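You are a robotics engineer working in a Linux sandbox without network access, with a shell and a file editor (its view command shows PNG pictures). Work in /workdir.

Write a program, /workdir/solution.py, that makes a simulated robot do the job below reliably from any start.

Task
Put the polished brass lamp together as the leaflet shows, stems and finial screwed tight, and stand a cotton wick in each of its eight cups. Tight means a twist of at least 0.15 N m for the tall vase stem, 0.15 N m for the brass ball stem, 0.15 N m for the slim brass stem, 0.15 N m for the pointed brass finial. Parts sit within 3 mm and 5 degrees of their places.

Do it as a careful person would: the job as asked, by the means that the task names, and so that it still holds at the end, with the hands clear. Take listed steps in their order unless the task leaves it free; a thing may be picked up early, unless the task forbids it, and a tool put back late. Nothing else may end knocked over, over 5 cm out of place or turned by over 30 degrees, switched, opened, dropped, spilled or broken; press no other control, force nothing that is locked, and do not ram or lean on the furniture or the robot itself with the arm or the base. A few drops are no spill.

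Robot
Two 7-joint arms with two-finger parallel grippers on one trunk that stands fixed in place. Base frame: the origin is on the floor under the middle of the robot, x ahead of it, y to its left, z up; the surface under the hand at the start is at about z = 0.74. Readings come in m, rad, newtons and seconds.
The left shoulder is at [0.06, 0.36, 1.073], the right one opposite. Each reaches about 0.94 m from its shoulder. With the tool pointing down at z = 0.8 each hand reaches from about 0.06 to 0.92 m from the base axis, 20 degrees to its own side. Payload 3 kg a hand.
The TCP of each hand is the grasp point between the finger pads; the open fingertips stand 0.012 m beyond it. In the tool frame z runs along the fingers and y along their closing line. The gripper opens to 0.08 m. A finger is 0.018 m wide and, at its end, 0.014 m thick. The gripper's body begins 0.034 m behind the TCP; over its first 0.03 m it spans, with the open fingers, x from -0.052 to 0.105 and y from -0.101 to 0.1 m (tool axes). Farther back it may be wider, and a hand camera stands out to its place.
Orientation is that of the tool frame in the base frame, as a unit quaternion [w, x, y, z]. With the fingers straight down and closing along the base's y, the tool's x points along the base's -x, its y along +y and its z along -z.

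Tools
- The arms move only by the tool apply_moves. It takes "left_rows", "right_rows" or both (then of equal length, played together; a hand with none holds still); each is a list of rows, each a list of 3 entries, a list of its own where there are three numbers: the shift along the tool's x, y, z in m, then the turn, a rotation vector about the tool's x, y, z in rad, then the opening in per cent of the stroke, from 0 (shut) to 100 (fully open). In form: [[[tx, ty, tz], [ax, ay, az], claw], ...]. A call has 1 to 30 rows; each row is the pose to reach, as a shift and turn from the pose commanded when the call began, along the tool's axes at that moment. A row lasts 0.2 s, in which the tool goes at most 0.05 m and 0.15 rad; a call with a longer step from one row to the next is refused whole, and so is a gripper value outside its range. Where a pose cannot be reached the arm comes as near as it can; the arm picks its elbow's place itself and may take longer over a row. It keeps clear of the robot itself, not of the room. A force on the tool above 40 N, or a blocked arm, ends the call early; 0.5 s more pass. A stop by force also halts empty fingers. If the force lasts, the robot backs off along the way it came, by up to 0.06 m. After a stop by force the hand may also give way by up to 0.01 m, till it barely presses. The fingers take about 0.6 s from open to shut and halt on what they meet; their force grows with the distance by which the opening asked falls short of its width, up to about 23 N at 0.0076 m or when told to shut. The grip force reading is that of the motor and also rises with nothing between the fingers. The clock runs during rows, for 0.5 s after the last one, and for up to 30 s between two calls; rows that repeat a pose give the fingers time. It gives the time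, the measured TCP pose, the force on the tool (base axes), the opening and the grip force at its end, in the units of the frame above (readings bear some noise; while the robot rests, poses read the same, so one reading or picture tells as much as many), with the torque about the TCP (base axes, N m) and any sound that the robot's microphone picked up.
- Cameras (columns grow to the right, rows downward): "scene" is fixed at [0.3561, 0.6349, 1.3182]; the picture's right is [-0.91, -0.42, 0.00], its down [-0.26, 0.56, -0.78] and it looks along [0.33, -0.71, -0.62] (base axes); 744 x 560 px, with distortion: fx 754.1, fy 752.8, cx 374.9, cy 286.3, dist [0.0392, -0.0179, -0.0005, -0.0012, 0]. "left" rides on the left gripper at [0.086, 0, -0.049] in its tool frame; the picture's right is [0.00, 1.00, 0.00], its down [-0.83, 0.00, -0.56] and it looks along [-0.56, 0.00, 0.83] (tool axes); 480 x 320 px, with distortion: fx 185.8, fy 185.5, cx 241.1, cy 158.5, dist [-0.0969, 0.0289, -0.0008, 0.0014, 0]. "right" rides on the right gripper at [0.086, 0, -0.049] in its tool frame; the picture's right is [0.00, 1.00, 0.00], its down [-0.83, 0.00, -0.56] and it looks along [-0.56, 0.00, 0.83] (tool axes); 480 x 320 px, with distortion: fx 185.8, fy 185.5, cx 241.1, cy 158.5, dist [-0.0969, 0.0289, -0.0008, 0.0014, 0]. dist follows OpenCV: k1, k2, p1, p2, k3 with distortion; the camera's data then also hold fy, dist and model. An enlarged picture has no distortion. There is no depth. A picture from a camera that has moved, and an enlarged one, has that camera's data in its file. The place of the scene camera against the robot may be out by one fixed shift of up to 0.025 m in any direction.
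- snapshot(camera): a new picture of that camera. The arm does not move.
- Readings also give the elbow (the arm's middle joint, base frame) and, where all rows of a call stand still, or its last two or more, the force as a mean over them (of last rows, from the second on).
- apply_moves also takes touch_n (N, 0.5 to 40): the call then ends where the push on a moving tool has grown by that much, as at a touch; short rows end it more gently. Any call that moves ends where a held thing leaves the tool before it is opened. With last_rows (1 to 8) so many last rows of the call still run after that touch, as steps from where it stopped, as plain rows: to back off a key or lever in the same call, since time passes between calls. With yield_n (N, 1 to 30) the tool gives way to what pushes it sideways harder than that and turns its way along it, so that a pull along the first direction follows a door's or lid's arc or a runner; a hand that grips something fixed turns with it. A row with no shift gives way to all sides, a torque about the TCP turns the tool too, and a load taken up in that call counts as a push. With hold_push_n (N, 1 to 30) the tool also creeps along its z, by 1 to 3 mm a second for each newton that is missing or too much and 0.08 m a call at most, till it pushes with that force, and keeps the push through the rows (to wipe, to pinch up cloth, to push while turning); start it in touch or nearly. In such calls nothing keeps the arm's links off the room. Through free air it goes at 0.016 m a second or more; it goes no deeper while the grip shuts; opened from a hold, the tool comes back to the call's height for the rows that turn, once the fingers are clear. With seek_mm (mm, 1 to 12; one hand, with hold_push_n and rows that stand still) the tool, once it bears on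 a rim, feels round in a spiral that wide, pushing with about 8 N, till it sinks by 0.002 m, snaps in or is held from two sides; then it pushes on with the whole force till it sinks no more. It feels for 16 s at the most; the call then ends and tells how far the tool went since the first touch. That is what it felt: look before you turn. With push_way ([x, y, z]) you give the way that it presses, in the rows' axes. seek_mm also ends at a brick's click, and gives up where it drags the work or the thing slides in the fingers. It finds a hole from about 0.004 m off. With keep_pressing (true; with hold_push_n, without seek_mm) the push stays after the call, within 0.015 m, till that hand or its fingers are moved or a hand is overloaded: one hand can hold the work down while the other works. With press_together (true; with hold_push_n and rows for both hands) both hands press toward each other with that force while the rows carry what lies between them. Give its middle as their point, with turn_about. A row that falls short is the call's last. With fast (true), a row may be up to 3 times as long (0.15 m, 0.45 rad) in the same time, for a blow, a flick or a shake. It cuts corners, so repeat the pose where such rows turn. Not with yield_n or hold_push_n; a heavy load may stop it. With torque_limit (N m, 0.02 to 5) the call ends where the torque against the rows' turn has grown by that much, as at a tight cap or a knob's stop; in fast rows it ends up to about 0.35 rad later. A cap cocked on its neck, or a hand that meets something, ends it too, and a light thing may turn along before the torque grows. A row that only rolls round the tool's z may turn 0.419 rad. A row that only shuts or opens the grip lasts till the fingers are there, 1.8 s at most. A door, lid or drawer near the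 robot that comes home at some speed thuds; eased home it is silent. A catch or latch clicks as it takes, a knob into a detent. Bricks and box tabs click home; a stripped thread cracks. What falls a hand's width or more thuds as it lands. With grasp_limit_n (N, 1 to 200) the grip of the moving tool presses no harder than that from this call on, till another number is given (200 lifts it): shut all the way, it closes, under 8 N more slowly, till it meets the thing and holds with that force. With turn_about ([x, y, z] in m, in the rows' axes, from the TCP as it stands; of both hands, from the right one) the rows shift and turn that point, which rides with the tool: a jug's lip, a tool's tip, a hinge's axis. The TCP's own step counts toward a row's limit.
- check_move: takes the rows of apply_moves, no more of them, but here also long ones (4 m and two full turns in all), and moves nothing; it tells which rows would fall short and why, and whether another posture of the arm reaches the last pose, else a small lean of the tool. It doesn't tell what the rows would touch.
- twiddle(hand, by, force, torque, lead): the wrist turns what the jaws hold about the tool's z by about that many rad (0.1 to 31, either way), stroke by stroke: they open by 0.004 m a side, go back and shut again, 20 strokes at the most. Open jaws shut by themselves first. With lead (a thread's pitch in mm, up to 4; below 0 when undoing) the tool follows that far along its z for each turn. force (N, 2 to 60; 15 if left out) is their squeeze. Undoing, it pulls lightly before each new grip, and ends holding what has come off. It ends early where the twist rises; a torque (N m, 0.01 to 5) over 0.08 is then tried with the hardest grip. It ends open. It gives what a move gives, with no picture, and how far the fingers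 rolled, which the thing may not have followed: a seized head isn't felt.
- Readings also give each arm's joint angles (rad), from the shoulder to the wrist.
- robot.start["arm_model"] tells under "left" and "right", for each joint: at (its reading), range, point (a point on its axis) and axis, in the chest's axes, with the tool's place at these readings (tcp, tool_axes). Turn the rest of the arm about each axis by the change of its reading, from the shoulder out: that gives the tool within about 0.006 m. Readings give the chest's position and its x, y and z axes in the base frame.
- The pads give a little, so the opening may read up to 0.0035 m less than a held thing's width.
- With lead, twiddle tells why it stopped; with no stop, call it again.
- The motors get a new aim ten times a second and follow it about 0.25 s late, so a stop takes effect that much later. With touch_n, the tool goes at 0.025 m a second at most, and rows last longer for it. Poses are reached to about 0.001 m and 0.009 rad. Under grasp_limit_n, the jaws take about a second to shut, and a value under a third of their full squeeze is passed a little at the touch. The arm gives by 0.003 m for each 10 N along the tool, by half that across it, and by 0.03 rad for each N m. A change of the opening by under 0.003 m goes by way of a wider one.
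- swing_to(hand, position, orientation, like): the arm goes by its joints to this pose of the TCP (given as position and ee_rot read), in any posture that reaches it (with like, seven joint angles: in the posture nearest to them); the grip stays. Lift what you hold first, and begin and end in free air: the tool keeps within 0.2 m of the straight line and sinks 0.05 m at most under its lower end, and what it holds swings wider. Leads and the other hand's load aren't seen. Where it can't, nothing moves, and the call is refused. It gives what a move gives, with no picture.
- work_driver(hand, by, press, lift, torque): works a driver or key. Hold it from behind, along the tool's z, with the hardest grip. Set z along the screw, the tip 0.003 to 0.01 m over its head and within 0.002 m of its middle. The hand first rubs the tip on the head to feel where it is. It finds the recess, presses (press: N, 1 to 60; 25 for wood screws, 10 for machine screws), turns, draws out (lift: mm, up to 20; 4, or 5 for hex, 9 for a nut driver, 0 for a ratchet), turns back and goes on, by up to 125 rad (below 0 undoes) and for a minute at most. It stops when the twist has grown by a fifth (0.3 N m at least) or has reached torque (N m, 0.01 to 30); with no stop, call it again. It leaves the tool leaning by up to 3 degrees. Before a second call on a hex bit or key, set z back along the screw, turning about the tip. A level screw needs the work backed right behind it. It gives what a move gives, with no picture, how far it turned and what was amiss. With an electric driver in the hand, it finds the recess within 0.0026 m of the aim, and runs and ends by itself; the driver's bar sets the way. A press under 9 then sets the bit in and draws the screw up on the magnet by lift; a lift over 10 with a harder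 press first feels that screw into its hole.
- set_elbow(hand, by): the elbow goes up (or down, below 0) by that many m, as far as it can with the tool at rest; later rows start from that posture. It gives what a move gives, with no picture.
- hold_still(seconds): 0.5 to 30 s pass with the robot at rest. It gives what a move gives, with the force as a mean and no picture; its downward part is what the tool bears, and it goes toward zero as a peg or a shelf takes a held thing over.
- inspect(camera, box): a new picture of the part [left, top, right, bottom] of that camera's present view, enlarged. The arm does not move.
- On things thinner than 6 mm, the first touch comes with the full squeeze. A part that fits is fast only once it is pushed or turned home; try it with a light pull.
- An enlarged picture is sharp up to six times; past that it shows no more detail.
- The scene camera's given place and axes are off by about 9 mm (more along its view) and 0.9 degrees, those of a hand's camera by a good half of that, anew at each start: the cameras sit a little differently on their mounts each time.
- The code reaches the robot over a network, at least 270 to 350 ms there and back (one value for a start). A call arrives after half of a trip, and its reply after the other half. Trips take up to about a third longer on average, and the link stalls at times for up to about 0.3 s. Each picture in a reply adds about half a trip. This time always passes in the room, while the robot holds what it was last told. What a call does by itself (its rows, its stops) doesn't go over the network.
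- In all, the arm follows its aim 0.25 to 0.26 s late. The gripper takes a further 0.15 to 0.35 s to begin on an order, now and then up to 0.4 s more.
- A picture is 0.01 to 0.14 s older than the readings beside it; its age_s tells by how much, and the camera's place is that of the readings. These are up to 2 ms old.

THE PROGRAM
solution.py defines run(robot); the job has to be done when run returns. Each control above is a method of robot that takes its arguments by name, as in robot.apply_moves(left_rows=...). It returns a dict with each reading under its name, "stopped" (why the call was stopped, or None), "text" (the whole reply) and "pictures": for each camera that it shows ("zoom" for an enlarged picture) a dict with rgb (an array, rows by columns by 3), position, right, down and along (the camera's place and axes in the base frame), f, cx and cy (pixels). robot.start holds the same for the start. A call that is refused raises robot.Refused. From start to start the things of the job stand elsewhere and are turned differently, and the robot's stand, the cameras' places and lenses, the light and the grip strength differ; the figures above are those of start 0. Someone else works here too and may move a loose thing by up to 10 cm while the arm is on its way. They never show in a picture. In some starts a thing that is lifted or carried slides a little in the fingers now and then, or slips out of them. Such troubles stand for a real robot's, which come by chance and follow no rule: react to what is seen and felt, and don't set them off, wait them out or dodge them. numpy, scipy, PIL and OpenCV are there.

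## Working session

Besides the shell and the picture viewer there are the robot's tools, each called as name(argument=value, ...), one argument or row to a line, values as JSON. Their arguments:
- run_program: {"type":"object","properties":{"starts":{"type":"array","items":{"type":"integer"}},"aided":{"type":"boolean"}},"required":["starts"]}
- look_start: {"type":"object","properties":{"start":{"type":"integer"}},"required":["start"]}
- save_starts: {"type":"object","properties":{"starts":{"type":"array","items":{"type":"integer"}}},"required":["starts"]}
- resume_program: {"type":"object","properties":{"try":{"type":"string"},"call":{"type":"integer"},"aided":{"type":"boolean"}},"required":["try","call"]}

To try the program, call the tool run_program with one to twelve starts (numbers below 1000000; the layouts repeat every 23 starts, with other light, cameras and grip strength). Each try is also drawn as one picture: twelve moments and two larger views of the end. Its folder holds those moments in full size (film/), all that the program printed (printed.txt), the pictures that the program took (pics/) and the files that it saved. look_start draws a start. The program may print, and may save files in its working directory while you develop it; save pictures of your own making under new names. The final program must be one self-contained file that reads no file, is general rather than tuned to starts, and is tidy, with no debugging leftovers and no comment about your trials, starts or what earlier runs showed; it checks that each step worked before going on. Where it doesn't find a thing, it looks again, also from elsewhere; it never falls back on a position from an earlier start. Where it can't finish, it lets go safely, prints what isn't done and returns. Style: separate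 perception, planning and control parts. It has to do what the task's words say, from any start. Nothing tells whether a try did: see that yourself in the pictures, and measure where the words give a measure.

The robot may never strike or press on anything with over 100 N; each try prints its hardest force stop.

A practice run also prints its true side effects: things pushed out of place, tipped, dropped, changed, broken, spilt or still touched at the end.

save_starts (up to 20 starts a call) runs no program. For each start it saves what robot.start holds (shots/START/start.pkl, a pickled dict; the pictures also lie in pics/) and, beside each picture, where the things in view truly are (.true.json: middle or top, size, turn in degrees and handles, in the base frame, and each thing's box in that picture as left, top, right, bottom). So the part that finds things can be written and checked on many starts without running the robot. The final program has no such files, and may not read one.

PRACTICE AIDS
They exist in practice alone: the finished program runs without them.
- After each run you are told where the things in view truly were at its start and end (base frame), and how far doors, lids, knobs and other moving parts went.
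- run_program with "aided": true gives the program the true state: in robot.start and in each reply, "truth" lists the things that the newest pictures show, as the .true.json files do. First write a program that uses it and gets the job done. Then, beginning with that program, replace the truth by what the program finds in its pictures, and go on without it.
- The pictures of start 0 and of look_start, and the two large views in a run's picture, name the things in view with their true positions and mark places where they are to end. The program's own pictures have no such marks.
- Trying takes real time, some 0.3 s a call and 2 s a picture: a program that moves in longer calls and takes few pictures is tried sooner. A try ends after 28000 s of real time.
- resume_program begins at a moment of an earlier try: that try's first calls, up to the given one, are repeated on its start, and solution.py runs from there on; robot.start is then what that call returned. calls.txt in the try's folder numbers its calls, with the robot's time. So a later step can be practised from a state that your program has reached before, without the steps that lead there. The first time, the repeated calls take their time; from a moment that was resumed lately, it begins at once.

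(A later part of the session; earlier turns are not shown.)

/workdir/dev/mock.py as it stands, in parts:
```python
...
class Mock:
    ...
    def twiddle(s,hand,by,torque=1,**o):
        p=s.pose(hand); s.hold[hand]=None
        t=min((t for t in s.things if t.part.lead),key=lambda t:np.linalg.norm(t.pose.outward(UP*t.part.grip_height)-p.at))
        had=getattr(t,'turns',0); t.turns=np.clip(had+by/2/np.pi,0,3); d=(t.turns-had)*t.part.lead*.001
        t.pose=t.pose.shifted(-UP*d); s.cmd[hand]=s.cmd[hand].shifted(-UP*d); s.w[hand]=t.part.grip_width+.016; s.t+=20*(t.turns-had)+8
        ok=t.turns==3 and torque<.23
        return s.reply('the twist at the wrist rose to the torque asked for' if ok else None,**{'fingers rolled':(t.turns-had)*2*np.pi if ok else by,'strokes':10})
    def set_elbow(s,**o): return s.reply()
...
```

run_program(
  starts=[0,7,12,14,15,17,18,19],
  aided=true,
)

```text
start 0: the program ran to its end; ended at 4770 s after 2099 calls; force stops 0; side effects: none; picture: runs/016_start0/film.png
truly, at the start (base frame, m): brass lamp foot middle [0.703, -0.046, 0.778], turned 88.0 degrees; brass bell collar middle [0.826, -0.012, 0.75], turned -114.0 degrees; flat brass ring middle [0.486, -0.163, 0.747], turned 147.0 degrees; five-cup oil dish middle [0.764, 0.134, 0.754], turned -99.0 degrees; three-cup oil dish middle [0.543, 0.207, 0.754], turned -91.0 degrees; cotton wick middle [0.504, -0.076, 0.757], turned -7.0 degrees; cotton wick middle [0.573, 0.017, 0.757], turned -133.0 degrees; cotton wick middle [0.826, -0.106, 0.757], turned 127.0 degrees; cotton wick middle [0.609, -0.21, 0.757], turned -118.0 degrees; cotton wick middle [0.775, -0.411, 0.757], turned 78.0 degrees; cotton wick middle [0.648, -0.169, 0.757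], turned -34.0 degrees; cotton wick middle [0.512, -0.423, 0.757], turned 128.0 degrees; cotton wick middle [0.688, -0.219, 0.757], turned -98.0 degrees; tall vase stem middle [0.598, 0.082, 0.785], turned 120.0 degrees; brass ball stem middle [0.444, -0.051, 0.779], turned -139.0 degrees; slim brass stem middle [0.544, 0.308, 0.79], turned 11.0 degrees
truly, at the end (base frame, m): brass lamp foot middle [0.642, -0.017, 0.778], turned 98.0 degrees; brass bell collar middle [0.641, -0.017, 0.795], turned 9.0 degrees; flat brass ring middle [0.642, -0.017, 0.877], turned 124.0 degrees; five-cup oil dish middle [0.636, -0.017, 0.938], turned -88.0 degrees; three-cup oil dish middle [0.63, -0.017, 1.028], turned -88.0 degrees; cotton wick middle [0.62, 0.042, 0.956], turned -30.0 degrees; cotton wick middle [0.58, -0.017, 0.956], turned -95.0 degrees; cotton wick middle [0.591, -0.259, 0.757], turned -142.0 degrees; cotton wick middle [0.625, -0.074, 0.956], turned -140.0 degrees; cotton wick middle [0.775, -0.411, 0.757], turned 78.0 degrees; cotton wick middle [0.689, 0.022, 0.956], turned -85.0 degrees; cotton wick middle [0.512, -0.423, 0.757], turned 128.0 degrees; cotton wick middle [0.691, -0.05, 0.956], turned -71.0 degrees; tall vase stem middle [0.642, -0.017, 0.85], turned 99.0 degrees; brass ball stem middle [0.642, -0.017, 0.923], turned -135.0 degrees; slim brass stem middle [0.642, -0.017, 1.002], turned -29.0 degrees
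Stopped: too many steps went wrong.
Not done: the finial is not on the lamp; 3 of the cups have no wick.

start 7: the program ran to its end; ended at 3888 s after 1674 calls; force stops 0; side effects: none; picture: runs/016_start7/film.png
truly, at the start (base frame, m): brass lamp foot middle [0.612, -0.046, 0.778], turned 2.0 degrees; brass bell collar middle [0.411, 0.051, 0.75], turned 4.0 degrees; flat brass ring middle [0.472, -0.277, 0.747], turned -37.0 degrees; five-cup oil dish middle [0.711, 0.185, 0.754], turned -86.0 degrees; three-cup oil dish middle [0.461, 0.199, 0.754], turned 157.0 degrees; cotton wick middle [0.471, 0.054, 0.757], turned 38.0 degrees; cotton wick middle [0.735, 0.008, 0.757], turned -83.0 degrees; cotton wick middle [0.488, 0.008, 0.757], turned 78.0 degrees; cotton wick middle [0.878, -0.299, 0.757], turned 170.0 degrees; cotton wick middle [0.73, -0.066, 0.757], turned 12.0 degrees; cotton wick middle [0.741, -0.169, 0.761], turned -26.0 degrees; cotton wick middle [0.8, -0.317, 0.757], turned 67.0 degrees; cotton wick middle [0.541, -0.181, 0.757], turned 21.0 degrees; tall vase stem middle [0.592, 0.172, 0.785], turned -152.0 degrees; brass ball stem middle [0.731, -0.436, 0.779], turned -72.0 degrees; slim brass stem middle [0.79, 0.343, 0.79], turned 5.0 degrees
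truly, at the end (base frame, m): brass lamp foot middle [0.631, -0.008, 0.778], turned -43.0 degrees; brass bell collar middle [0.631, -0.008, 0.795], turned -31.0 degrees; flat brass ring middle [0.631, -0.008, 0.877], turned -39.0 degrees; five-cup oil dish middle [0.624, -0.007, 0.938], turned -97.0 degrees; three-cup oil dish middle [0.637, 0.0, 1.028], turned 143.0 degrees; cotton wick middle [0.617, 0.052, 0.956], turned 44.0 degrees; cotton wick middle [0.599, 0.23, 0.757], turned 18.0 degrees; cotton wick middle [0.682, 0.023, 0.956], turned 83.0 degrees; cotton wick middle [0.878, -0.299, 0.757], turned 170.0 degrees; cotton wick middle [0.675, -0.049, 0.956], turned 9.0 degrees; cotton wick middle [0.605, -0.063, 0.956], turned 41.0 degrees; cotton wick middle [0.8, -0.317, 0.757], turned 67.0 degrees; cotton wick middle [0.569, -0.002, 0.956], turned -3.0 degrees; tall vase stem middle [0.631, -0.008, 0.85], turned 134.0 degrees; brass ball stem middle [0.631, -0.008, 0.923], turned -80.0 degrees; slim brass stem middle [0.631, -0.008, 1.002], turned -57.0 degrees
Stopped: too many steps went wrong.
Not done: the finial is not on the lamp; 3 of the cups have no wick.

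start 12: the program ran to its end; ended at 1672 s after 664 calls; force stops 0; side effects: none; picture: runs/016_start12/film.png
truly, at the start (base frame, m): brass lamp foot middle [0.708, -0.014, 0.778], turned -29.0 degrees; brass bell collar middle [0.463, 0.055, 0.75], turned 128.0 degrees; flat brass ring middle [0.459, -0.19, 0.747], turned -103.0 degrees; five-cup oil dish middle [0.701, 0.169, 0.754], turned -89.0 degrees; three-cup oil dish middle [0.494, 0.282, 0.754], turned 101.0 degrees; cotton wick middle [0.587, -0.272, 0.757], turned -126.0 degrees; cotton wick middle [0.587, -0.056, 0.757], turned 150.0 degrees; cotton wick middle [0.798, -0.158, 0.757], turned 1.0 degrees; cotton wick middle [0.55, -0.224, 0.757], turned 127.0 degrees; cotton wick middle [0.546, -0.009, 0.757], turned -136.0 degrees; cotton wick middle [0.755, -0.161, 0.761], turned 122.0 degrees; cotton wick middle [0.715, -0.328, 0.761], turned -40.0 degrees; cotton wick middle [0.511, -0.311, 0.757], turned -134.0 degrees; tall vase stem middle [0.619, -0.215, 0.785], turned -118.0 degrees; brass ball stem middle [0.546, -0.13, 0.779], turned -34.0 degrees; slim brass stem middle [0.856, 0.277, 0.79], turned 159.0 degrees
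truly, at the end (base frame, m): brass lamp foot middle [0.65, 0.0, 0.778], turned -46.0 degrees; brass bell collar middle [0.65, 0.0, 0.795], turned 141.0 degrees; flat brass ring middle [0.65, 0.0, 0.877], turned -106.0 degrees; five-cup oil dish middle [0.645, 0.005, 0.938], turned -138.0 degrees; three-cup oil dish middle [0.494, 0.282, 0.754], turned 101.0 degrees; cotton wick middle [0.657, -0.062, 0.956], turned -114.0 degrees; cotton wick middle [0.606, 0.046, 0.956], turned -5.0 degrees; cotton wick middle [0.636, -0.308, 0.749], turned -86.0 degrees; cotton wick middle [0.594, -0.026, 0.956], turned 156.0 degrees; cotton wick middle [0.679, 0.056, 0.956], turned -136.0 degrees; cotton wick middle [0.711, -0.012, 0.956], turned 122.0 degrees; cotton wick middle [0.715, -0.328, 0.761], turned -40.0 degrees; cotton wick middle [0.511, -0.311, 0.757], turned -134.0 degrees; tall vase stem middle [0.65, 0.0, 0.85], turned -132.0 degrees; brass ball stem middle [0.65, 0.0, 0.923], turned -54.0 degrees; slim brass stem middle [0.65, 0.0, 1.006], turned 169.0 degrees
Stopped: the slim stem was not found.
Not done: the slim stem is not on the lamp; the three-cup dish is not on the lamp; the finial is not on the lamp; 3 of the cups have no wick.

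start 14: the program ran to its end; ended at 2436 s after 982 calls; force stops 0; side effects: none; picture: runs/016_start14/film.png
truly, at the start (base frame, m): brass lamp foot middle [0.749, -0.034, 0.778], turned 64.0 degrees; brass bell collar middle [0.527, 0.105, 0.75], turned -105.0 degrees; flat brass ring middle [0.563, -0.217, 0.747], turned 53.0 degrees; five-cup oil dish middle [0.775, 0.162, 0.754], turned -104.0 degrees; three-cup oil dish middle [0.511, 0.291, 0.754], turned -29.0 degrees; cotton wick middle [0.567, -0.033, 0.757], turned 150.0 degrees; cotton wick middle [0.607, -0.037, 0.757], turned -2.0 degrees; cotton wick middle [0.674, -0.31, 0.757], turned -174.0 degrees; cotton wick middle [0.423, -0.226, 0.757], turned 19.0 degrees; cotton wick middle [0.493, -0.246, 0.757], turned -76.0 degrees; cotton wick middle [0.455, -0.291, 0.757], turned 144.0 degrees; cotton wick middle [0.651, -0.214, 0.757], turned -105.0 degrees; cotton wick middle [0.902, -0.244, 0.757], turned -102.0 degrees; tall vase stem middle [0.56, 0.023, 0.785], turned 125.0 degrees; brass ball stem middle [0.581, -0.101, 0.779], turned 20.0 degrees; slim brass stem middle [0.616, 0.135, 0.79], turned 61.0 degrees
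truly, at the end (base frame, m): brass lamp foot middle [0.661, -0.001, 0.778], turned 63.0 degrees; brass bell collar middle [0.662, -0.001, 0.795], turned -119.0 degrees; flat brass ring middle [0.661, 0.0, 0.877], turned 61.0 degrees; five-cup oil dish middle [0.655, -0.001, 0.938], turned -89.0 degrees; three-cup oil dish middle [0.654, -0.009, 1.028], turned -42.0 degrees; cotton wick middle [0.642, 0.057, 0.956], turned -111.0 degrees; cotton wick middle [0.599, -0.003, 0.956], turned 98.0 degrees; cotton wick middle [0.711, -0.036, 0.956], turned 112.0 degrees; cotton wick middle [0.423, -0.226, 0.757], turned 19.0 degrees; cotton wick middle [0.493, -0.246, 0.757], turned -76.0 degrees; cotton wick middle [0.455, -0.291, 0.757], turned 144.0 degrees; cotton wick middle [0.71, 0.037, 0.956], turned -17.0 degrees; cotton wick middle [0.644, -0.06, 0.956], turned -80.0 degrees; tall vase stem middle [0.661, -0.001, 0.85], turned 99.0 degrees; brass ball stem middle [0.661, -0.001, 0.923], turned 5.0 degrees; slim brass stem middle [0.661, -0.001, 1.002], turned 60.0 degrees
Stopped: the finial was not found.
Not done: the finial is not on the lamp; 3 of the cups have no wick.

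start 15: the program ran to its end; ended at 425 s after 175 calls; force stops 0; side effects: none; picture: runs/016_start15/film.png
truly, at the start (base frame, m): brass lamp foot middle [0.687, 0.0, 0.778], turned 2.0 degrees; brass bell collar middle [0.6, 0.163, 0.75], turned 177.0 degrees; flat brass ring middle [0.502, -0.159, 0.747], turned 39.0 degrees; five-cup oil dish middle [0.688, 0.295, 0.754], turned 178.0 degrees; three-cup oil dish middle [0.461, 0.193, 0.754], turned -139.0 degrees; cotton wick middle [0.535, -0.08, 0.757], turned 111.0 degrees; cotton wick middle [0.61, -0.303, 0.757], turned -37.0 degrees; cotton wick middle [0.626, -0.164, 0.757], turned -158.0 degrees; cotton wick middle [0.533, 0.028, 0.757], turned 64.0 degrees; cotton wick middle [0.649, -0.394, 0.757], turned -13.0 degrees; cotton wick middle [0.695, -0.395, 0.757], turned 107.0 degrees; cotton wick middle [0.588, -0.028, 0.757], turned -91.0 degrees; cotton wick middle [0.752, -0.104, 0.757], turned 116.0 degrees; tall vase stem middle [0.551, -0.294, 0.785], turned -132.0 degrees; brass ball stem middle [0.413, -0.189, 0.779], turned 81.0 degrees; slim brass stem middle [0.885, 0.248, 0.79], turned -39.0 degrees
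truly, at the end (base frame, m): brass lamp foot middle [0.687, 0.0, 0.778], turned 2.0 degrees; brass bell collar middle [0.6, 0.163, 0.75], turned 177.0 degrees; flat brass ring middle [0.502, -0.159, 0.747], turned 39.0 degrees; five-cup oil dish middle [0.688, 0.295, 0.754], turned 178.0 degrees; three-cup oil dish middle [0.461, 0.193, 0.754], turned -139.0 degrees; cotton wick middle [0.535, -0.08, 0.757], turned 111.0 degrees; cotton wick middle [0.61, -0.303, 0.757], turned -37.0 degrees; cotton wick middle [0.626, -0.164, 0.757], turned -158.0 degrees; cotton wick middle [0.533, 0.028, 0.757], turned 64.0 degrees; cotton wick middle [0.649, -0.394, 0.757], turned -13.0 degrees; cotton wick middle [0.695, -0.395, 0.757], turned 107.0 degrees; cotton wick middle [0.594, -0.164, 0.757], turned -49.0 degrees; cotton wick middle [0.752, -0.104, 0.757], turned 116.0 degrees; tall vase stem middle [0.551, -0.294, 0.785], turned -132.0 degrees; brass ball stem middle [0.413, -0.189, 0.779], turned 81.0 degrees; slim brass stem middle [0.885, 0.248, 0.79], turned -39.0 degrees
Stopped: too many steps went wrong.
Not done: the bell collar is not on the lamp; the tall vase stem is not on the lamp; the flat ring is not on the lamp; the ball stem is not on the lamp; the five-cup dish is not on the lamp; the slim stem is not on the lamp; the three-cup dish is not on the lamp; the finial is not on the lamp; 8 of the cups have no wick.

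start 17: the program ran to its end; ended at 2059 s after 804 calls; force stops 0; side effects: none; picture: runs/016_start17/film.png
truly, at the start (base frame, m): brass lamp foot middle [0.659, -0.012, 0.778], turned 91.0 degrees; brass bell collar middle [0.839, 0.344, 0.75], turned -162.0 degrees; flat brass ring middle [0.477, -0.221, 0.747], turned -28.0 degrees; five-cup oil dish middle [0.693, 0.169, 0.754], turned -171.0 degrees; three-cup oil dish middle [0.443, 0.267, 0.754], turned -90.0 degrees; cotton wick middle [0.78, 0.059, 0.757], turned -102.0 degrees; cotton wick middle [0.628, -0.335, 0.757], turned 42.0 degrees; cotton wick middle [0.55, -0.023, 0.757], turned -125.0 degrees; cotton wick middle [0.753, -0.229, 0.761], turned -153.0 degrees; cotton wick middle [0.562, -0.172, 0.757], turned -149.0 degrees; cotton wick middle [0.806, -0.291, 0.757], turned 105.0 degrees; cotton wick middle [0.667, -0.118, 0.757], turned 42.0 degrees; cotton wick middle [0.586, -0.228, 0.757], turned -16.0 degrees; tall vase stem middle [0.471, 0.045, 0.785], turned 92.0 degrees; brass ball stem middle [0.473, -0.091, 0.779], turned 102.0 degrees; slim brass stem middle [0.549, 0.319, 0.79], turned 94.0 degrees
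truly, at the end (base frame, m): brass lamp foot middle [0.658, -0.012, 0.778], turned 90.0 degrees; brass bell collar middle [0.659, -0.012, 0.795], turned 166.0 degrees; flat brass ring middle [0.659, -0.013, 0.877], turned -16.0 degrees; five-cup oil dish middle [0.656, -0.007, 0.938], turned -159.0 degrees; three-cup oil dish middle [0.654, -0.001, 1.028], turned -160.0 degrees; cotton wick middle [0.73, 0.291, 0.757], turned -142.0 degrees; cotton wick middle [0.628, -0.335, 0.757], turned 42.0 degrees; cotton wick middle [0.635, 0.045, 0.956], turned -29.0 degrees; cotton wick middle [0.76, -0.228, 0.761], turned -153.0 degrees; cotton wick middle [0.706, 0.026, 0.956], turned -161.0 degrees; cotton wick middle [0.71, -0.046, 0.956], turned -147.0 degrees; cotton wick middle [0.642, -0.07, 0.956], turned -70.0 degrees; cotton wick middle [0.596, -0.015, 0.956], turned 12.0 degrees; tall vase stem middle [0.658, -0.012, 0.85], turned 93.0 degrees; brass ball stem middle [0.658, -0.012, 0.923], turned 92.0 degrees; slim brass stem middle [0.658, -0.012, 1.002], turned 51.0 degrees
Stopped: the finial was not found.
Not done: the finial is not on the lamp; 3 of the cups have no wick.

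start 18: the program ran to its end; ended at 1469 s after 555 calls; force stops 0; side effects: none; picture: runs/016_start18/film.png
truly, at the start (base frame, m): brass lamp foot middle [0.638, 0.091, 0.778], turned 90.0 degrees; brass bell collar middle [0.472, 0.394, 0.75], turned 59.0 degrees; flat brass ring middle [0.521, -0.198, 0.747], turned 146.0 degrees; five-cup oil dish middle [0.699, 0.262, 0.754], turned -95.0 degrees; three-cup oil dish middle [0.704, 0.436, 0.754], turned -108.0 degrees; cotton wick middle [0.532, 0.132, 0.757], turned -132.0 degrees; cotton wick middle [0.56, -0.047, 0.757], turned 9.0 degrees; cotton wick middle [0.538, 0.043, 0.757], turned 12.0 degrees; cotton wick middle [0.593, -0.199, 0.757], turned -123.0 degrees; cotton wick middle [0.713, -0.347, 0.757], turned 78.0 degrees; cotton wick middle [0.63, -0.042, 0.757], turned -146.0 degrees; cotton wick middle [0.738, 0.127, 0.757], turned -96.0 degrees; cotton wick middle [0.649, -0.196, 0.757], turned -21.0 degrees; tall vase stem middle [0.761, 0.019, 0.785], turned -20.0 degrees; brass ball stem middle [0.616, -0.136, 0.779], turned 108.0 degrees; slim brass stem middle [0.933, 0.365, 0.79], turned -31.0 degrees
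truly, at the end (base frame, m): brass lamp foot middle [0.521, 0.091, 0.778], turned 89.0 degrees; brass bell collar middle [0.521, 0.091, 0.795], turned 28.0 degrees; flat brass ring middle [0.521, 0.091, 0.877], turned 166.0 degrees; five-cup oil dish middle [0.518, 0.097, 0.938], turned -146.0 degrees; three-cup oil dish middle [0.704, 0.436, 0.754], turned -108.0 degrees; cotton wick middle [0.561, 0.141, 0.956], turned -124.0 degrees; cotton wick middle [0.46, 0.074, 0.956], turned -12.0 degrees; cotton wick middle [0.518, 0.029, 0.956], turned -89.0 degrees; cotton wick middle [0.593, -0.199, 0.757], turned -123.0 degrees; cotton wick middle [0.62, -0.26, 0.757], turned 151.0 degrees; cotton wick middle [0.58, 0.072, 0.956], turned 135.0 degrees; cotton wick middle [0.487, 0.144, 0.956], turned -115.0 degrees; cotton wick middle [0.649, -0.196, 0.757], turned -21.0 degrees; tall vase stem middle [0.521, 0.091, 0.85], turned -31.0 degrees; brass ball stem middle [0.521, 0.091, 0.923], turned 107.0 degrees; slim brass stem middle [0.933, 0.365, 0.79], turned -31.0 degrees
Stopped: the slim stem can't be got at.
Not done: the slim stem is not on the lamp; the three-cup dish is not on the lamp; the finial is not on the lamp; 3 of the cups have no wick.

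start 19: the program ran to its end; ended at 3467 s after 1295 calls; force stops 0; side effects: none; picture: runs/016_start19/film.png
truly, at the start (base frame, m): brass lamp foot middle [0.636, 0.006, 0.778], turned 86.0 degrees; brass bell collar middle [0.557, 0.167, 0.75], turned 8.0 degrees; flat brass ring middle [0.565, -0.21, 0.747], turned 3.0 degrees; five-cup oil dish middle [0.694, 0.173, 0.754], turned 93.0 degrees; three-cup oil dish middle [0.454, 0.296, 0.754], turned -178.0 degrees; cotton wick middle [0.6, -0.313, 0.757], turned -23.0 degrees; cotton wick middle [0.739, -0.007, 0.757], turned -29.0 degrees; cotton wick middle [0.778, 0.051, 0.757], turned -97.0 degrees; cotton wick middle [0.428, -0.146, 0.757], turned -38.0 degrees; cotton wick middle [0.793, -0.202, 0.757], turned 89.0 degrees; cotton wick middle [0.631, -0.179, 0.757], turned 15.0 degrees; cotton wick middle [0.641, -0.255, 0.757], turned -119.0 degrees; cotton wick middle [0.367, -0.155, 0.757], turned -129.0 degrees; tall vase stem middle [0.469, -0.023, 0.785], turned 47.0 degrees; brass ball stem middle [0.533, -0.31, 0.779], turned -51.0 degrees; slim brass stem middle [0.535, 0.387, 0.79], turned 10.0 degrees
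truly, at the end (base frame, m): brass lamp foot middle [0.635, 0.005, 0.778], turned 84.0 degrees; brass bell collar middle [0.636, 0.006, 0.795], turned -34.0 degrees; flat brass ring middle [0.636, 0.006, 0.877], turned 43.0 degrees; five-cup oil dish middle [0.641, 0.004, 0.938], turned 76.0 degrees; three-cup oil dish middle [0.64, 0.016, 1.028], turned 150.0 degrees; cotton wick middle [0.658, -0.032, 1.046], turned 17.0 degrees; cotton wick middle [0.593, 0.052, 0.956], turned -32.0 degrees; cotton wick middle [0.666, 0.059, 0.956], turned -147.0 degrees; cotton wick middle [0.576, -0.018, 0.956], turned -42.0 degrees; cotton wick middle [0.657, 0.045, 1.046], turned 89.0 degrees; cotton wick middle [0.695, -0.008, 0.956], turned 83.0 degrees; cotton wick middle [0.64, -0.055, 0.956], turned -101.0 degrees; cotton wick middle [0.589, 0.005, 1.046], turned 119.0 degrees; tall vase stem middle [0.635, 0.005, 0.85], turned 45.0 degrees; brass ball stem middle [0.635, 0.005, 0.923], turned 16.0 degrees; slim brass stem middle [0.635, 0.005, 1.002], turned -34.0 degrees
The lamp is together and has a wick in each cup.
```

```bash
cd /workdir; for s in 0 7 12 14 15 17 18 19; do echo "=== $s"; grep -E "TROUBLE|SLIP|REFUSED|screwed|^cpu" runs/016_start$s/log.txt | cut -c1-150 | uniq -c | head -24; done
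```

```text
=== 0
      1 > TROUBLE Lost the lamp foot is not where it was
      1 > screwed tall_vase_stem[641.6 -18.1 805. ] True True
      1 SLIP tall vase stem 0.062 grip 23.2 0.0314 [np.float64(-0.073), np.float64(-0.205)]
      1 > screwed ball_stem[641.8 -17.2 884. ] True True
      1 SLIP ball stem 0.047 grip 22.8 0.0307 [np.float64(-0.086), np.float64(-0.104)]
      1 > screwed slim_stem[641.8 -17.3 952. ] True True
      1 SLIP slim stem 0.07 grip 23.1 0.0294 [np.float64(-0.068), np.float64(-0.07)]
      1 SLIP slim stem 0.068 grip 23.0 0.0293 [np.float64(-0.065), np.float64(-0.077)]
      1 SLIP slim stem 0.066 grip 23.1 0.0292 [np.float64(-0.056), np.float64(-0.092)]
     29 > TROUBLE Trouble the finial sticks on the stud
      1 cpu 377.362431255
=== 7
      3 > TROUBLE Lost the cotton wick is not where it was
      1 > screwed tall_vase_stem[631.4  -7.6 805. ] True True
      1 SLIP tall vase stem 0.062 grip 41.4 0.0314 [np.float64(-0.229), np.float64(0.063)]
      1 > screwed ball_stem[629.4  -7.6 884. ] True True
      1 SLIP ball stem 0.047 grip 41.4 0.0306 [np.float64(-0.219), np.float64(-0.201)]
      1 > TROUBLE Shifted the cotton wick is off the place that was planned for
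      1 > screwed slim_stem[630.5  -8.1 952. ] True True
      1 SLIP slim stem 0.07 grip 42.1 0.0289 [np.float64(-0.133), np.float64(-0.147)]
      1 SLIP slim stem 0.068 grip 42.5 0.0286 [np.float64(-0.16), np.float64(-0.16)]
      1 SLIP slim stem 0.066 grip 42.0 0.0288 [np.float64(-0.125), np.float64(-0.183)]
      6 > TROUBLE Trouble the finial sticks on the stud
      1 > TROUBLE Lost the finial has slipped out of the fingers
     12 > TROUBLE Trouble the finial sticks on the stud
      1 > TROUBLE Lost the finial has slipped out of the fingers
      6 > TROUBLE Trouble the finial sticks on the stud
      1 cpu 369.51729251
=== 12
      1 > TROUBLE Shifted the cotton wick is off the place that was planned for
      1 > screwed tall_vase_stem[651.    0.2 805. ] True True
      1 SLIP tall vase stem 0.062 grip 44.2 0.0315 [np.float64(-0.249), np.float64(-0.219)]
      1 > screwed ball_stem[649.    1.1 884. ] True True
      1 SLIP ball stem 0.047 grip 44.0 0.0306 [np.float64(-0.149), np.float64(-0.153)]
      1 > TROUBLE Trouble the wick does not go into its cup
      1 > TROUBLE Lost the slim stem has slipped out of the fingers
      1 cpu 241.889125734
=== 14
      1 > screwed tall_vase_stem[660.2  -0.5 805. ] True True
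      1 SLIP tall vase stem 0.062 grip 19.7 0.0312 [np.float64(-0.141), np.float64(-0.237)]
      1 > screwed ball_stem[661.2  -0.7 884. ] True True
      1 SLIP ball stem 0.047 grip 19.8 0.0309 [np.float64(-0.003), np.float64(-0.081)]
      1 > TROUBLE Lost the five-cup dish has slipped out of the fingers
      1 > TROUBLE NoWay the slim stem can't be set down as it is held
      1 > screwed slim_stem[660.6  -1.1 952. ] True True
      1 SLIP slim stem 0.07 grip 19.5 0.0293 [np.float64(-0.046), np.float64(-0.056)]
      1 SLIP slim stem 0.068 grip 20.3 0.0292 [np.float64(-0.057), np.float64(-0.025)]
      1 SLIP slim stem 0.066 grip 19.7 0.0293 [np.float64(-0.085), np.float64(-0.027)]
      1 > TROUBLE Trouble the finial sticks on the stud
      1 > TROUBLE Lost the finial has slipped out of the fingers
      1 > TROUBLE Shifted the finial is off the place that was planned for
      2 > TROUBLE Trouble the finial sticks on the stud
      1 cpu 306.544237894
=== 15
     30 > TROUBLE Stopped the hand fell short
      1 cpu 222.996619613
=== 17
      1 > screwed tall_vase_stem[658.5 -12.8 805. ] True True
      1 > screwed ball_stem[659.1 -11.3 884. ] True True
      1 > screwed slim_stem[657.8 -12.6 952. ] True True
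      5 > TROUBLE Trouble the finial sticks on the stud
      1 cpu 248.96309972
=== 18
      3 > TROUBLE NoWay the left arm finds no free way
      1 > screwed tall_vase_stem[522.3  89.8 805. ] True True
      1 > screwed ball_stem[521.2  90.3 884. ] True True
      1 > TROUBLE Lost the five-cup dish has slipped out of the fingers
      1 > TROUBLE Shifted the cotton wick is off the place that was planned for
      1 > TROUBLE Lost the cotton wick is not where it was
      3 > TROUBLE NoWay the left arm finds no free way
      1 cpu 234.3934445
=== 19
      1 > screwed tall_vase_stem[635.2   5.6 805. ] True True
      1 > TROUBLE Trouble the flat ring does not go over the stud
      1 > screwed ball_stem[634.8   4.8 884. ] True True
      1 > TROUBLE Shifted the cotton wick is off the place that was planned for
      1 > screwed slim_stem[634.4   5.6 952. ] True True
     12 > TROUBLE Trouble the finial sticks on the stud
      1 > screwed finial[ 631.2    5.1 1042. ] False False
      1 > screwed finial[ 633.7    6.1 1042. ] True True
      1 > TROUBLE Shifted the cotton wick is off the place that was planned for
      1 cpu 321.453192178
```

```bash
cd /workdir && for s in 0 14 19 17; do echo "=== $s"; grep -E "twidd" runs/016_start$s/log.txt | sed -E "s/'hand': '[a-z]*', //; s/the twist at the wrist rose to the //; s/ F \[[^]]*\]//" | cut -c1-220; done
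```

```text
=== 0
#349 843s twidd l n0 [0.6416, -0.0185, 0.8679] w 0.0479 0.1 {'by': 14, 'torque': 0.18, 'lead': 1.75} ['fingers rolled: 13.998', 'strokes: 6']
#351 873s twidd l n0 [0.6414, -0.0181, 0.8674] w 0.0484 0.0 {'by': 9, 'torque': 0.18, 'lead': 1.75} ['fingers rolled: 4.747', 'strokes: 4', 'stopped: torque asked for']
#353 889s twidd l n0 [0.6423, -0.0178, 0.867] w 0.0483 0.0 {'by': 1, 'torque': 0.25, 'lead': 1.75} ['fingers rolled: 0.506', 'strokes: 2', 'stopped: torque asked for']
#430 1097s twidd l n0 [0.6417, -0.0178, 0.9318] w 0.0483 0.1 {'by': 14, 'torque': 0.18, 'lead': 1.5} ['fingers rolled: 13.998', 'strokes: 6']
#432 1127s twidd l n0 [0.6416, -0.0176, 0.931] w 0.0489 0.0 {'by': 9, 'torque': 0.18, 'lead': 1.5} ['fingers rolled: 4.573', 'strokes: 4', 'stopped: torque asked for']
#434 1145s twidd l n0 [0.6419, -0.0181, 0.9314] w 0.048 0.1 {'by': 1, 'torque': 0.25, 'lead': 1.5} ['fingers rolled: 0.995', 'strokes: 2']
#436 1159s twidd l n0 [0.6415, -0.0176, 0.9303] w 0.048 0.0 {'by': 1, 'torque': 0.21, 'lead': 1.5} ['fingers rolled: 0.017', 'strokes: 2', 'stopped: torque asked for']
#617 1592s twidd l n0 [0.642, -0.0171, 1.0214] w 0.0451 0.0 {'by': 14, 'torque': 0.18, 'lead': 1.25} ['fingers rolled: 13.998', 'strokes: 6']
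#619 1621s twidd l n0 [0.6417, -0.0174, 1.0203] w 0.0451 0.1 {'by': 9, 'torque': 0.18, 'lead': 1.25} ['fingers rolled: 4.59', 'strokes: 4', 'stopped: torque asked for']
#621 1637s twidd l n0 [0.6418, -0.0175, 1.0204] w 0.0453 0.0 {'by': 1, 'torque': 0.25, 'lead': 1.25} ['fingers rolled: 0.401', 'strokes: 2', 'stopped: torque asked for']
=== 14
#257 641s twidd r n0 [0.6601, -0.0005, 0.8674] w 0.0488 0.0 {'by': 14, 'torque': 0.18, 'lead': 1.75} ['fingers rolled: 13.998', 'strokes: 6']
#259 680s twidd r n0 [0.6601, -0.0003, 0.8676] w 0.0493 0.2 {'by': 9, 'torque': 0.18, 'lead': 1.75} ['fingers rolled: 5.236', 'strokes: 4', 'stopped: torque asked for']
#261 694s twidd r n0 [0.6604, -0.0, 0.8668] w 0.0485 0.0 {'by': 1, 'torque': 0.25, 'lead': 1.75} ['fingers rolled: 0.017', 'strokes: 2', 'stopped: torque asked for']
#340 904s twidd r n0 [0.6603, -0.0004, 0.9333] w 0.0487 0.0 {'by': 14, 'torque': 0.18, 'lead': 1.5} ['fingers rolled: 13.998', 'strokes: 6']
#342 942s twidd r n0 [0.6607, -0.0011, 0.9303] w 0.0487 0.0 {'by': 9, 'torque': 0.18, 'lead': 1.5} ['fingers rolled: 4.904', 'strokes: 4', 'stopped: torque asked for']
#344 951s twidd r n0 [0.6617, -0.0008, 0.9313] w 0.0484 0.0 {'by': 1, 'torque': 0.25, 'lead': 1.5} ['fingers rolled: 0.995', 'strokes: 1']
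#346 960s twidd r n0 [0.6602, -0.0005, 0.9315] w 0.0487 0.1 {'by': 1, 'torque': 0.21, 'lead': 1.5} ['fingers rolled: 0.995', 'strokes: 1']
#561 1471s twidd l n0 [0.6606, -0.0011, 1.022] w 0.0449 0.0 {'by': 14, 'torque': 0.18, 'lead': 1.25} ['fingers rolled: 13.998', 'strokes: 6']
#563 1500s twidd l n0 [0.6604, -0.001, 1.0201] w 0.0455 0.1 {'by': 9, 'torque': 0.18, 'lead': 1.25} ['fingers rolled: 4.398', 'strokes: 4', 'stopped: torque asked for']
#565 1509s twidd l n0 [0.6595, -0.001, 1.0203] w 0.0455 0.1 {'by': 1, 'torque': 0.25, 'lead': 1.25} ['fingers rolled: 0.995', 'strokes: 1']
#567 1530s twidd l n0 [0.661, -0.0008, 1.0196] w 0.0454 0.0 {'by': 1, 'torque': 0.21, 'lead': 1.25} ['fingers rolled: 0.017', 'strokes: 2', 'stopped: torque asked for']
=== 19
#196 508s twidd l n0 [0.6362, 0.0052, 0.8689] w 0.0487 0.0 {'by': 14, 'torque': 0.18, 'lead': 1.75} ['fingers rolled: 13.998', 'strokes: 6']
#198 538s twidd l n0 [0.6355, 0.0058, 0.8679] w 0.0491 0.1 {'by': 9, 'torque': 0.18, 'lead': 1.75} ['fingers rolled: 4.747', 'strokes: 4', 'stopped: torque asked for']
#200 554s twidd l n0 [0.6357, 0.0061, 0.867] w 0.0488 0.1 {'by': 1, 'torque': 0.25, 'lead': 1.75} ['fingers rolled: 0.035', 'strokes: 2', 'stopped: torque asked for']
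#387 1018s twidd r n0 [0.6359, 0.0059, 0.9326] w 0.048 0.0 {'by': 14, 'torque': 0.18, 'lead': 1.5} ['fingers rolled: 13.998', 'strokes: 6']
#389 1060s twidd r n0 [0.6361, 0.0056, 0.9325] w 0.0481 0.1 {'by': 9, 'torque': 0.18, 'lead': 1.5} ['fingers rolled: 5.725', 'strokes: 4', 'stopped: torque asked for']
#391 1070s twidd r n0 [0.6352, 0.0062, 0.9313] w 0.0485 0.0 {'by': 1, 'torque': 0.25, 'lead': 1.5} ['fingers rolled: 0.995', 'strokes: 1']
#393 1097s twidd r n0 [0.6358, 0.0054, 0.931] w 0.049 0.0 {'by': 1, 'torque': 0.21, 'lead': 1.5} ['fingers rolled: 0.995', 'strokes: 3']
#580 1563s twidd l n0 [0.6357, 0.0053, 1.0207] w 0.0456 0.1 {'by': 14, 'torque': 0.18, 'lead': 1.25} ['fingers rolled: 13.998', 'strokes: 6']
#582 1594s twidd l n0 [0.6358, 0.0055, 1.021] w 0.0461 0.1 {'by': 9, 'torque': 0.18, 'lead': 1.25} ['fingers rolled: 4.59', 'strokes: 4', 'stopped: torque asked for']
#584 1604s twidd l n0 [0.6347, 0.0075, 1.0203] w 0.0452 0.0 {'by': 1, 'torque': 0.25, 'lead': 1.25} ['fingers rolled: 0.995', 'strokes: 1']
#586 1627s twidd l n0 [0.6357, 0.0054, 1.0192] w 0.0455 0.0 {'by': 1, 'torque': 0.21, 'lead': 1.25} ['fingers rolled: 0.035', 'strokes: 2', 'stopped: torque asked for']
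#1141 2929s twidd l n0 [0.6356, 0.0051, 1.0764] w 0.0465 0.0 {'by': 14, 'torque': 0.18, 'lead': 1.0} ['fingers rolled: 13.998', 'strokes: 6']
#1143 2963s twidd l n0 [0.6355, 0.0055, 1.0741] w 0.0477 0.2 {'by': 9, 'torque': 0.18, 'lead': 1.0} ['fingers rolled: 9.006', 'strokes: 4']
#1145 3007s twidd l n0 [0.6355, 0.0054, 1.0728] w 0.0472 0.1 {'by': 9, 'torque': 0.18, 'lead': 1.0} ['fingers rolled: 9.006', 'strokes: 4']
#1147 3024s twidd l n0 [0.6315, 0.0052, 1.0741] w 0.0466 0.1 {'by': 1, 'torque': 0.25, 'lead': 1.0} ['fingers rolled: 0.995', 'strokes: 2']
#1149 3041s twidd l n0 [0.6309, 0.0045, 1.0739] w 0.0472 0.0 {'by': 1, 'torque': 0.21, 'lead': 1.0} ['fingers rolled: 0.995', 'strokes: 2']
#1151 3058s twidd l n0 [0.6351, 0.0054, 1.0743] w 0.0464 0.0 {'by': 1, 'torque': 0.18, 'lead': 1.0} ['fingers rolled: 0.995', 'strokes: 2']
#1153 3074s twidd l n0 [0.6354, 0.0056, 1.0733] w 0.0475 0.0 {'by': 1, 'torque': 0.16, 'lead': 1.0} ['fingers rolled: 0.995', 'strokes: 2']
#1159 3114s twidd l n0 [0.6353, 0.0056, 1.0736] w 0.047 0.1 {'by': 14, 'torque': 0.18, 'lead': 1.0} ['fingers rolled: 2.356', 'strokes: 3', 'stopped: torque asked for']
#1161 3124s twidd l n0 [0.6352, 0.0053, 1.0745] w 0.0462 0.0 {'by': 1, 'torque': 0.25, 'lead': 1.0} ['fingers rolled: 0.995', 'strokes: 1']
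#1163 3140s twidd l n0 [0.6343, 0.0052, 1.0734] w 0.0472 0.1 {'by': 1, 'torque': 0.21, 'lead': 1.0} ['fingers rolled: 0.401', 'strokes: 2', 'stopped: torque asked for']
=== 17
#254 624s twidd l n0 [0.6583, -0.0124, 0.8691] w 0.0481 0.0 {'by': 14, 'torque': 0.18, 'lead': 1.75} ['fingers rolled: 13.998', 'strokes: 6']
#256 654s twidd l n0 [0.6584, -0.012, 0.8687] w 0.0475 0.2 {'by': 9, 'torque': 0.18, 'lead': 1.75} ['fingers rolled: 4.573', 'strokes: 4', 'stopped: torque asked for']
#258 669s twidd l n0 [0.6592, -0.0122, 0.8678] w 0.0485 0.0 {'by': 1, 'torque': 0.25, 'lead': 1.75} ['fingers rolled: 0.349', 'strokes: 2', 'stopped: torque asked for']
#309 829s twidd r n0 [0.6584, -0.0118, 0.9311] w 0.0482 0.1 {'by': 14, 'torque': 0.18, 'lead': 1.5} ['fingers rolled: 13.998', 'strokes: 6']
#311 868s twidd r n0 [0.6586, -0.0119, 0.9317] w 0.0479 0.0 {'by': 9, 'torque': 0.18, 'lead': 1.5} ['fingers rolled: 5.323', 'strokes: 4', 'stopped: torque asked for']
#313 878s twidd r n0 [0.6592, -0.0122, 0.9318] w 0.0483 0.0 {'by': 1, 'torque': 0.25, 'lead': 1.5} ['fingers rolled: 0.995', 'strokes: 1']
#315 894s twidd r n0 [0.6583, -0.0119, 0.9308] w 0.0484 0.1 {'by': 1, 'torque': 0.21, 'lead': 1.5} ['fingers rolled: 0.349', 'strokes: 2', 'stopped: torque asked for']
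#482 1298s twidd l n0 [0.6582, -0.0121, 1.022] w 0.0454 0.0 {'by': 14, 'torque': 0.18, 'lead': 1.25} ['fingers rolled: 13.998', 'strokes: 6']
#484 1328s twidd l n0 [0.6579, -0.0119, 1.0198] w 0.0463 0.1 {'by': 9, 'torque': 0.18, 'lead': 1.25} ['fingers rolled: 4.695', 'strokes: 4', 'stopped: torque asked for']
#486 1337s twidd l n0 [0.6579, -0.0119, 1.02] w 0.0457 0.0 {'by': 1, 'torque': 0.25, 'lead': 1.25} ['fingers rolled: 0.995', 'strokes: 1']
#488 1361s twidd l n0 [0.6585, -0.0122, 1.0209] w 0.0453 0.0 {'by': 1, 'torque': 0.21, 'lead': 1.25} ['fingers rolled: 0.401', 'strokes: 2', 'stopped: torque asked for']
```

```bash
cd /workdir && grep -n -m1 -B32 "finial sticks" runs/016_start0/log.txt | cut -c1-220; for s in 0 7 14 17 19; do grep -A40 "PART finial" runs/016_start$s/log.txt | grep -E "> (rest|peck)" | head -12 | tr '\n' ';' | cut -c1-700; echo; done
```

```text
1057-#780 1953s apply l n6 [0.6401, -0.0151, 1.0874] F [0.5, 0.3, -1.4] w 0.0296 22.9  
1058-#781 inspect
1059-> hold finial[ 641.   -15.4 1056.5] P[ 640.6  -15.1 1056.5][  0.1   0.6 -19.9] 0.6444 0.6856 0.0004849 P[ 1.  -0.8 30.9][-0.4  3.1 10.2]
1060-#782 1956s apply l n5 [0.6426, -0.0169, 1.0868] F [0.0, 0.3, -2.0] w 0.0296 23.0  
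1061-#783 1958s apply l n9 [0.6428, -0.0168, 1.0848] F [-0.5, -0.6, -0.5] w 0.0296 23.2 {'touch_n': 2.5} ['stopped in row 6 (left hand): the force on the tool changed by as much as was asked; the commanded pose now li']
1062-> peck True [ 0.93 -1.15  0.89]
1063-#784 1960s apply l n6 [0.6428, -0.0166, 1.0885] F [0.1, 0.2, -1.6] w 0.0296 23.4  
1064-#785 1962s apply l n5 [0.6431, -0.0149, 1.0873] F [-0.9, 0.3, -1.5] w 0.0296 23.2  
1065-#786 1964s apply l n10 [0.6429, -0.0145, 1.0849] F [0.0, -0.3, -2.4] w 0.0296 23.2 {'touch_n': 2.5} ['stopped in row 7 (left hand): the force on the tool changed by as much as was asked; the commanded pose now li']
1066-> peck True [1.01 1.09 0.99]
1067-#787 1966s apply l n6 [0.643, -0.0143, 1.0889] F [-0.7, -0.2, -2.6] w 0.0296 23.0  
1068-#788 1968s apply l n5 [0.6413, -0.0148, 1.0876] F [0.4, -0.7, -1.6] w 0.0296 22.9  
1069-#789 1971s apply l n10 [0.6405, -0.0153, 1.0838] F [-0.3, 0.1, -1.1] w 0.0296 23.3 {'touch_n': 2.5} ['stopped in row 9 (left hand): the force on the tool changed by as much as was asked; the commanded pose now li']
1070-> peck True [-1.23  0.37 -0.11]
1071-#790 1973s apply l n6 [0.6406, -0.0146, 1.0877] F [0.3, 0.5, -1.0] w 0.0296 23.0  
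1072-#791 inspect
1073-> hold finial[ 641.6  -14.9 1056.7] P[ 640.9  -14.5 1056.6][  0.4   0.7 -20.1] 0.7253 0.7064 0.0007783 P[ 1.2 -0.8 30.9][-0.3  3.4 10.2]
1074-#792 1975s apply l n5 [0.6429, -0.0154, 1.0876] F [0.1, -0.1, -1.2] w 0.0296 22.9  
1075-#793 1978s apply l n10 [0.643, -0.0155, 1.0848] F [0.0, 0.4, -1.6] w 0.0296 22.1 {'touch_n': 2.5} ['stopped in row 7 (left hand): the force on the tool changed by as much as was asked; the commanded pose now li']
1076-> peck True [1.27 0.17 0.89]
1077-#794 1980s apply l n6 [0.6431, -0.0154, 1.0887] F [0.1, -0.6, -1.3] w 0.0296 23.5  
1078-#795 1982s apply l n5 [0.641, -0.0148, 1.0878] F [0.2, -0.6, -2.2] w 0.0296 22.7  
1079-#796 1984s apply l n10 [0.6411, -0.0149, 1.0842] F [-0.8, -1.3, -0.5] w 0.0296 22.6 {'touch_n': 2.5} ['stopped in row 7 (left hand): the force on the tool changed by as much as was asked; the commanded pose now li']
1080-> peck True [-0.63  0.77  0.29]
1081-#797 1986s apply l n6 [0.6404, -0.0143, 1.0885] F [0.3, 0.7, -1.8] w 0.0296 22.8  
1082-#798 1988s apply l n5 [0.6406, -0.0171, 1.0873] F [0.3, -0.5, -2.0] w 0.0296 22.9  
1083-#799 1991s apply l n10 [0.6411, -0.0173, 1.0798] F [2.4, 0.5, -1.6] w 0.0296 22.3 {'touch_n': 2.5} ['stopped in row 10 (left hand): the force on the tool changed by as much as was asked; the commanded pose now l']
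1084-> peck True [-0.65 -1.69 -4.11]
1085-#800 1993s apply l n4 [0.6412, -0.0173, 1.0798] F [-0.3, 0.5, 0.4] w 0.0296 22.7 {'touch_n': 5} ['stopped in row 4 (left hand): the force on the tool changed by as much as was asked; the commanded pose now li']
1086-> rest [-0.55 -1.69 -4.11] 0.003891
1087-#801 1994s apply l n4 [0.6412, -0.0173, 1.0798] F [-0.1, 0.5, 0.5] w 0.0296 22.7 {'touch_n': 8} ['stopped in row 4 (left hand): the force on the tool changed by as much as was asked; the commanded pose now li']
1088-> rest [-0.53 -1.63 -4.11] 0.00389
1089:> TROUBLE Trouble the finial sticks on the stud
> peck True [-0.02 -0.73 -0.01];> peck True [-0.37 -0.15 -0.01];> peck True [0.72 0.09 0.99];> peck True [-0.38  0.69  0.49];> peck True [ 0.41 -0.01 -1.49];> peck True [-0.44  0.33  0.55];> peck True [-0.84 -0.97 -0.45];> peck True [0.56 0.03 1.05];> peck True [0.16 0.12 1.01];> peck True [-1.34 -0.08  0.91];> peck True [-0.04  0.32  1.11];> peck True [ 0.31  0.36 -0.24];

> peck True [-0.13  0.15 -1.2 ];> peck False [-0.33 -1.15 -3.  ];> rest [-0.05 -0.68 -4.7 ] 0.003299;> rest [ 0.13 -0.63 -4.7 ] 0.003298;> peck True [ 0.09 -1.04 -4.59];> rest [ 0.09 -1.04 -4.59] 0.00341;> rest [ 0.11 -0.96 -4.59] 0.003409;> peck True [-0.02  0.34 -1.5 ];> peck False [ 0.85 -0.31 -3.31];> rest [ 0.55 -0.41 -4.91] 0.003091;> rest [ 0.55 -0.41 -4.91] 0.003091;> peck True [ 0.33  0.37 -3.61];

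> peck True [ 0.9   0.81 -0.58];> peck True [-0.    0.31 -1.38];> peck True [-0.7  -0.69 -4.78];> rest [-0.66 -0.77 -4.78] 0.00322;> rest [-0.66 -0.77 -4.78] 0.00322;> peck True [ 0.03 -0.98 -1.85];> peck True [ 0.17  0.75 -0.68];> peck True [-0.58 -0.05 -1.68];> peck False [-0.11 -0.62 -3.57];> rest [-0.12 -0.63 -4.37] 0.003629;> rest [-0.07 -0.47 -4.37] 0.003629;

> peck False [-0.06  0.37 -3.1 ];> rest [ 0.04  0.57 -4.4 ] 0.003601;> rest [ 0.14  0.57 -4.4 ] 0.003601;> peck True [ 0.26 -0.62 -3.61];> rest [-0.24 -0.32 -5.01] 0.002986;> rest [-0.16 -0.39 -5.01] 0.002988;> peck False [ 0.45 -0.58 -3.51];> rest [-0.05 -0.08 -5.01] 0.00299;> rest [-0.05 -0.08 -5.01] 0.00299;> peck True [ 0.06 -0.07 -1.69];> peck False [-0.21 -0.02 -4.3 ];> rest [-0.31 -0.02 -5.1 ] 0.002903;

> peck True [ 0.15 -0.25 -0.85];> peck True [-0.34  0.87  0.34];> peck True [-0.14 -0.33 -0.76];> peck True [ 0.59  0.03 -0.45];> peck True [-0.04 -0.95 -1.18];> peck True [-0.03 -0.25 -0.09];> peck True [-0.33  0.75  0.61];> peck True [ 0.87  0.25 -0.19];> peck True [-0.05 -0.2  -0.12];> peck True [ 0.25 -0.1   0.28];> peck False [ 0.46 -0.15 -3.75];> rest [ 0.96 -0.05 -4.65] 0.003351;
```

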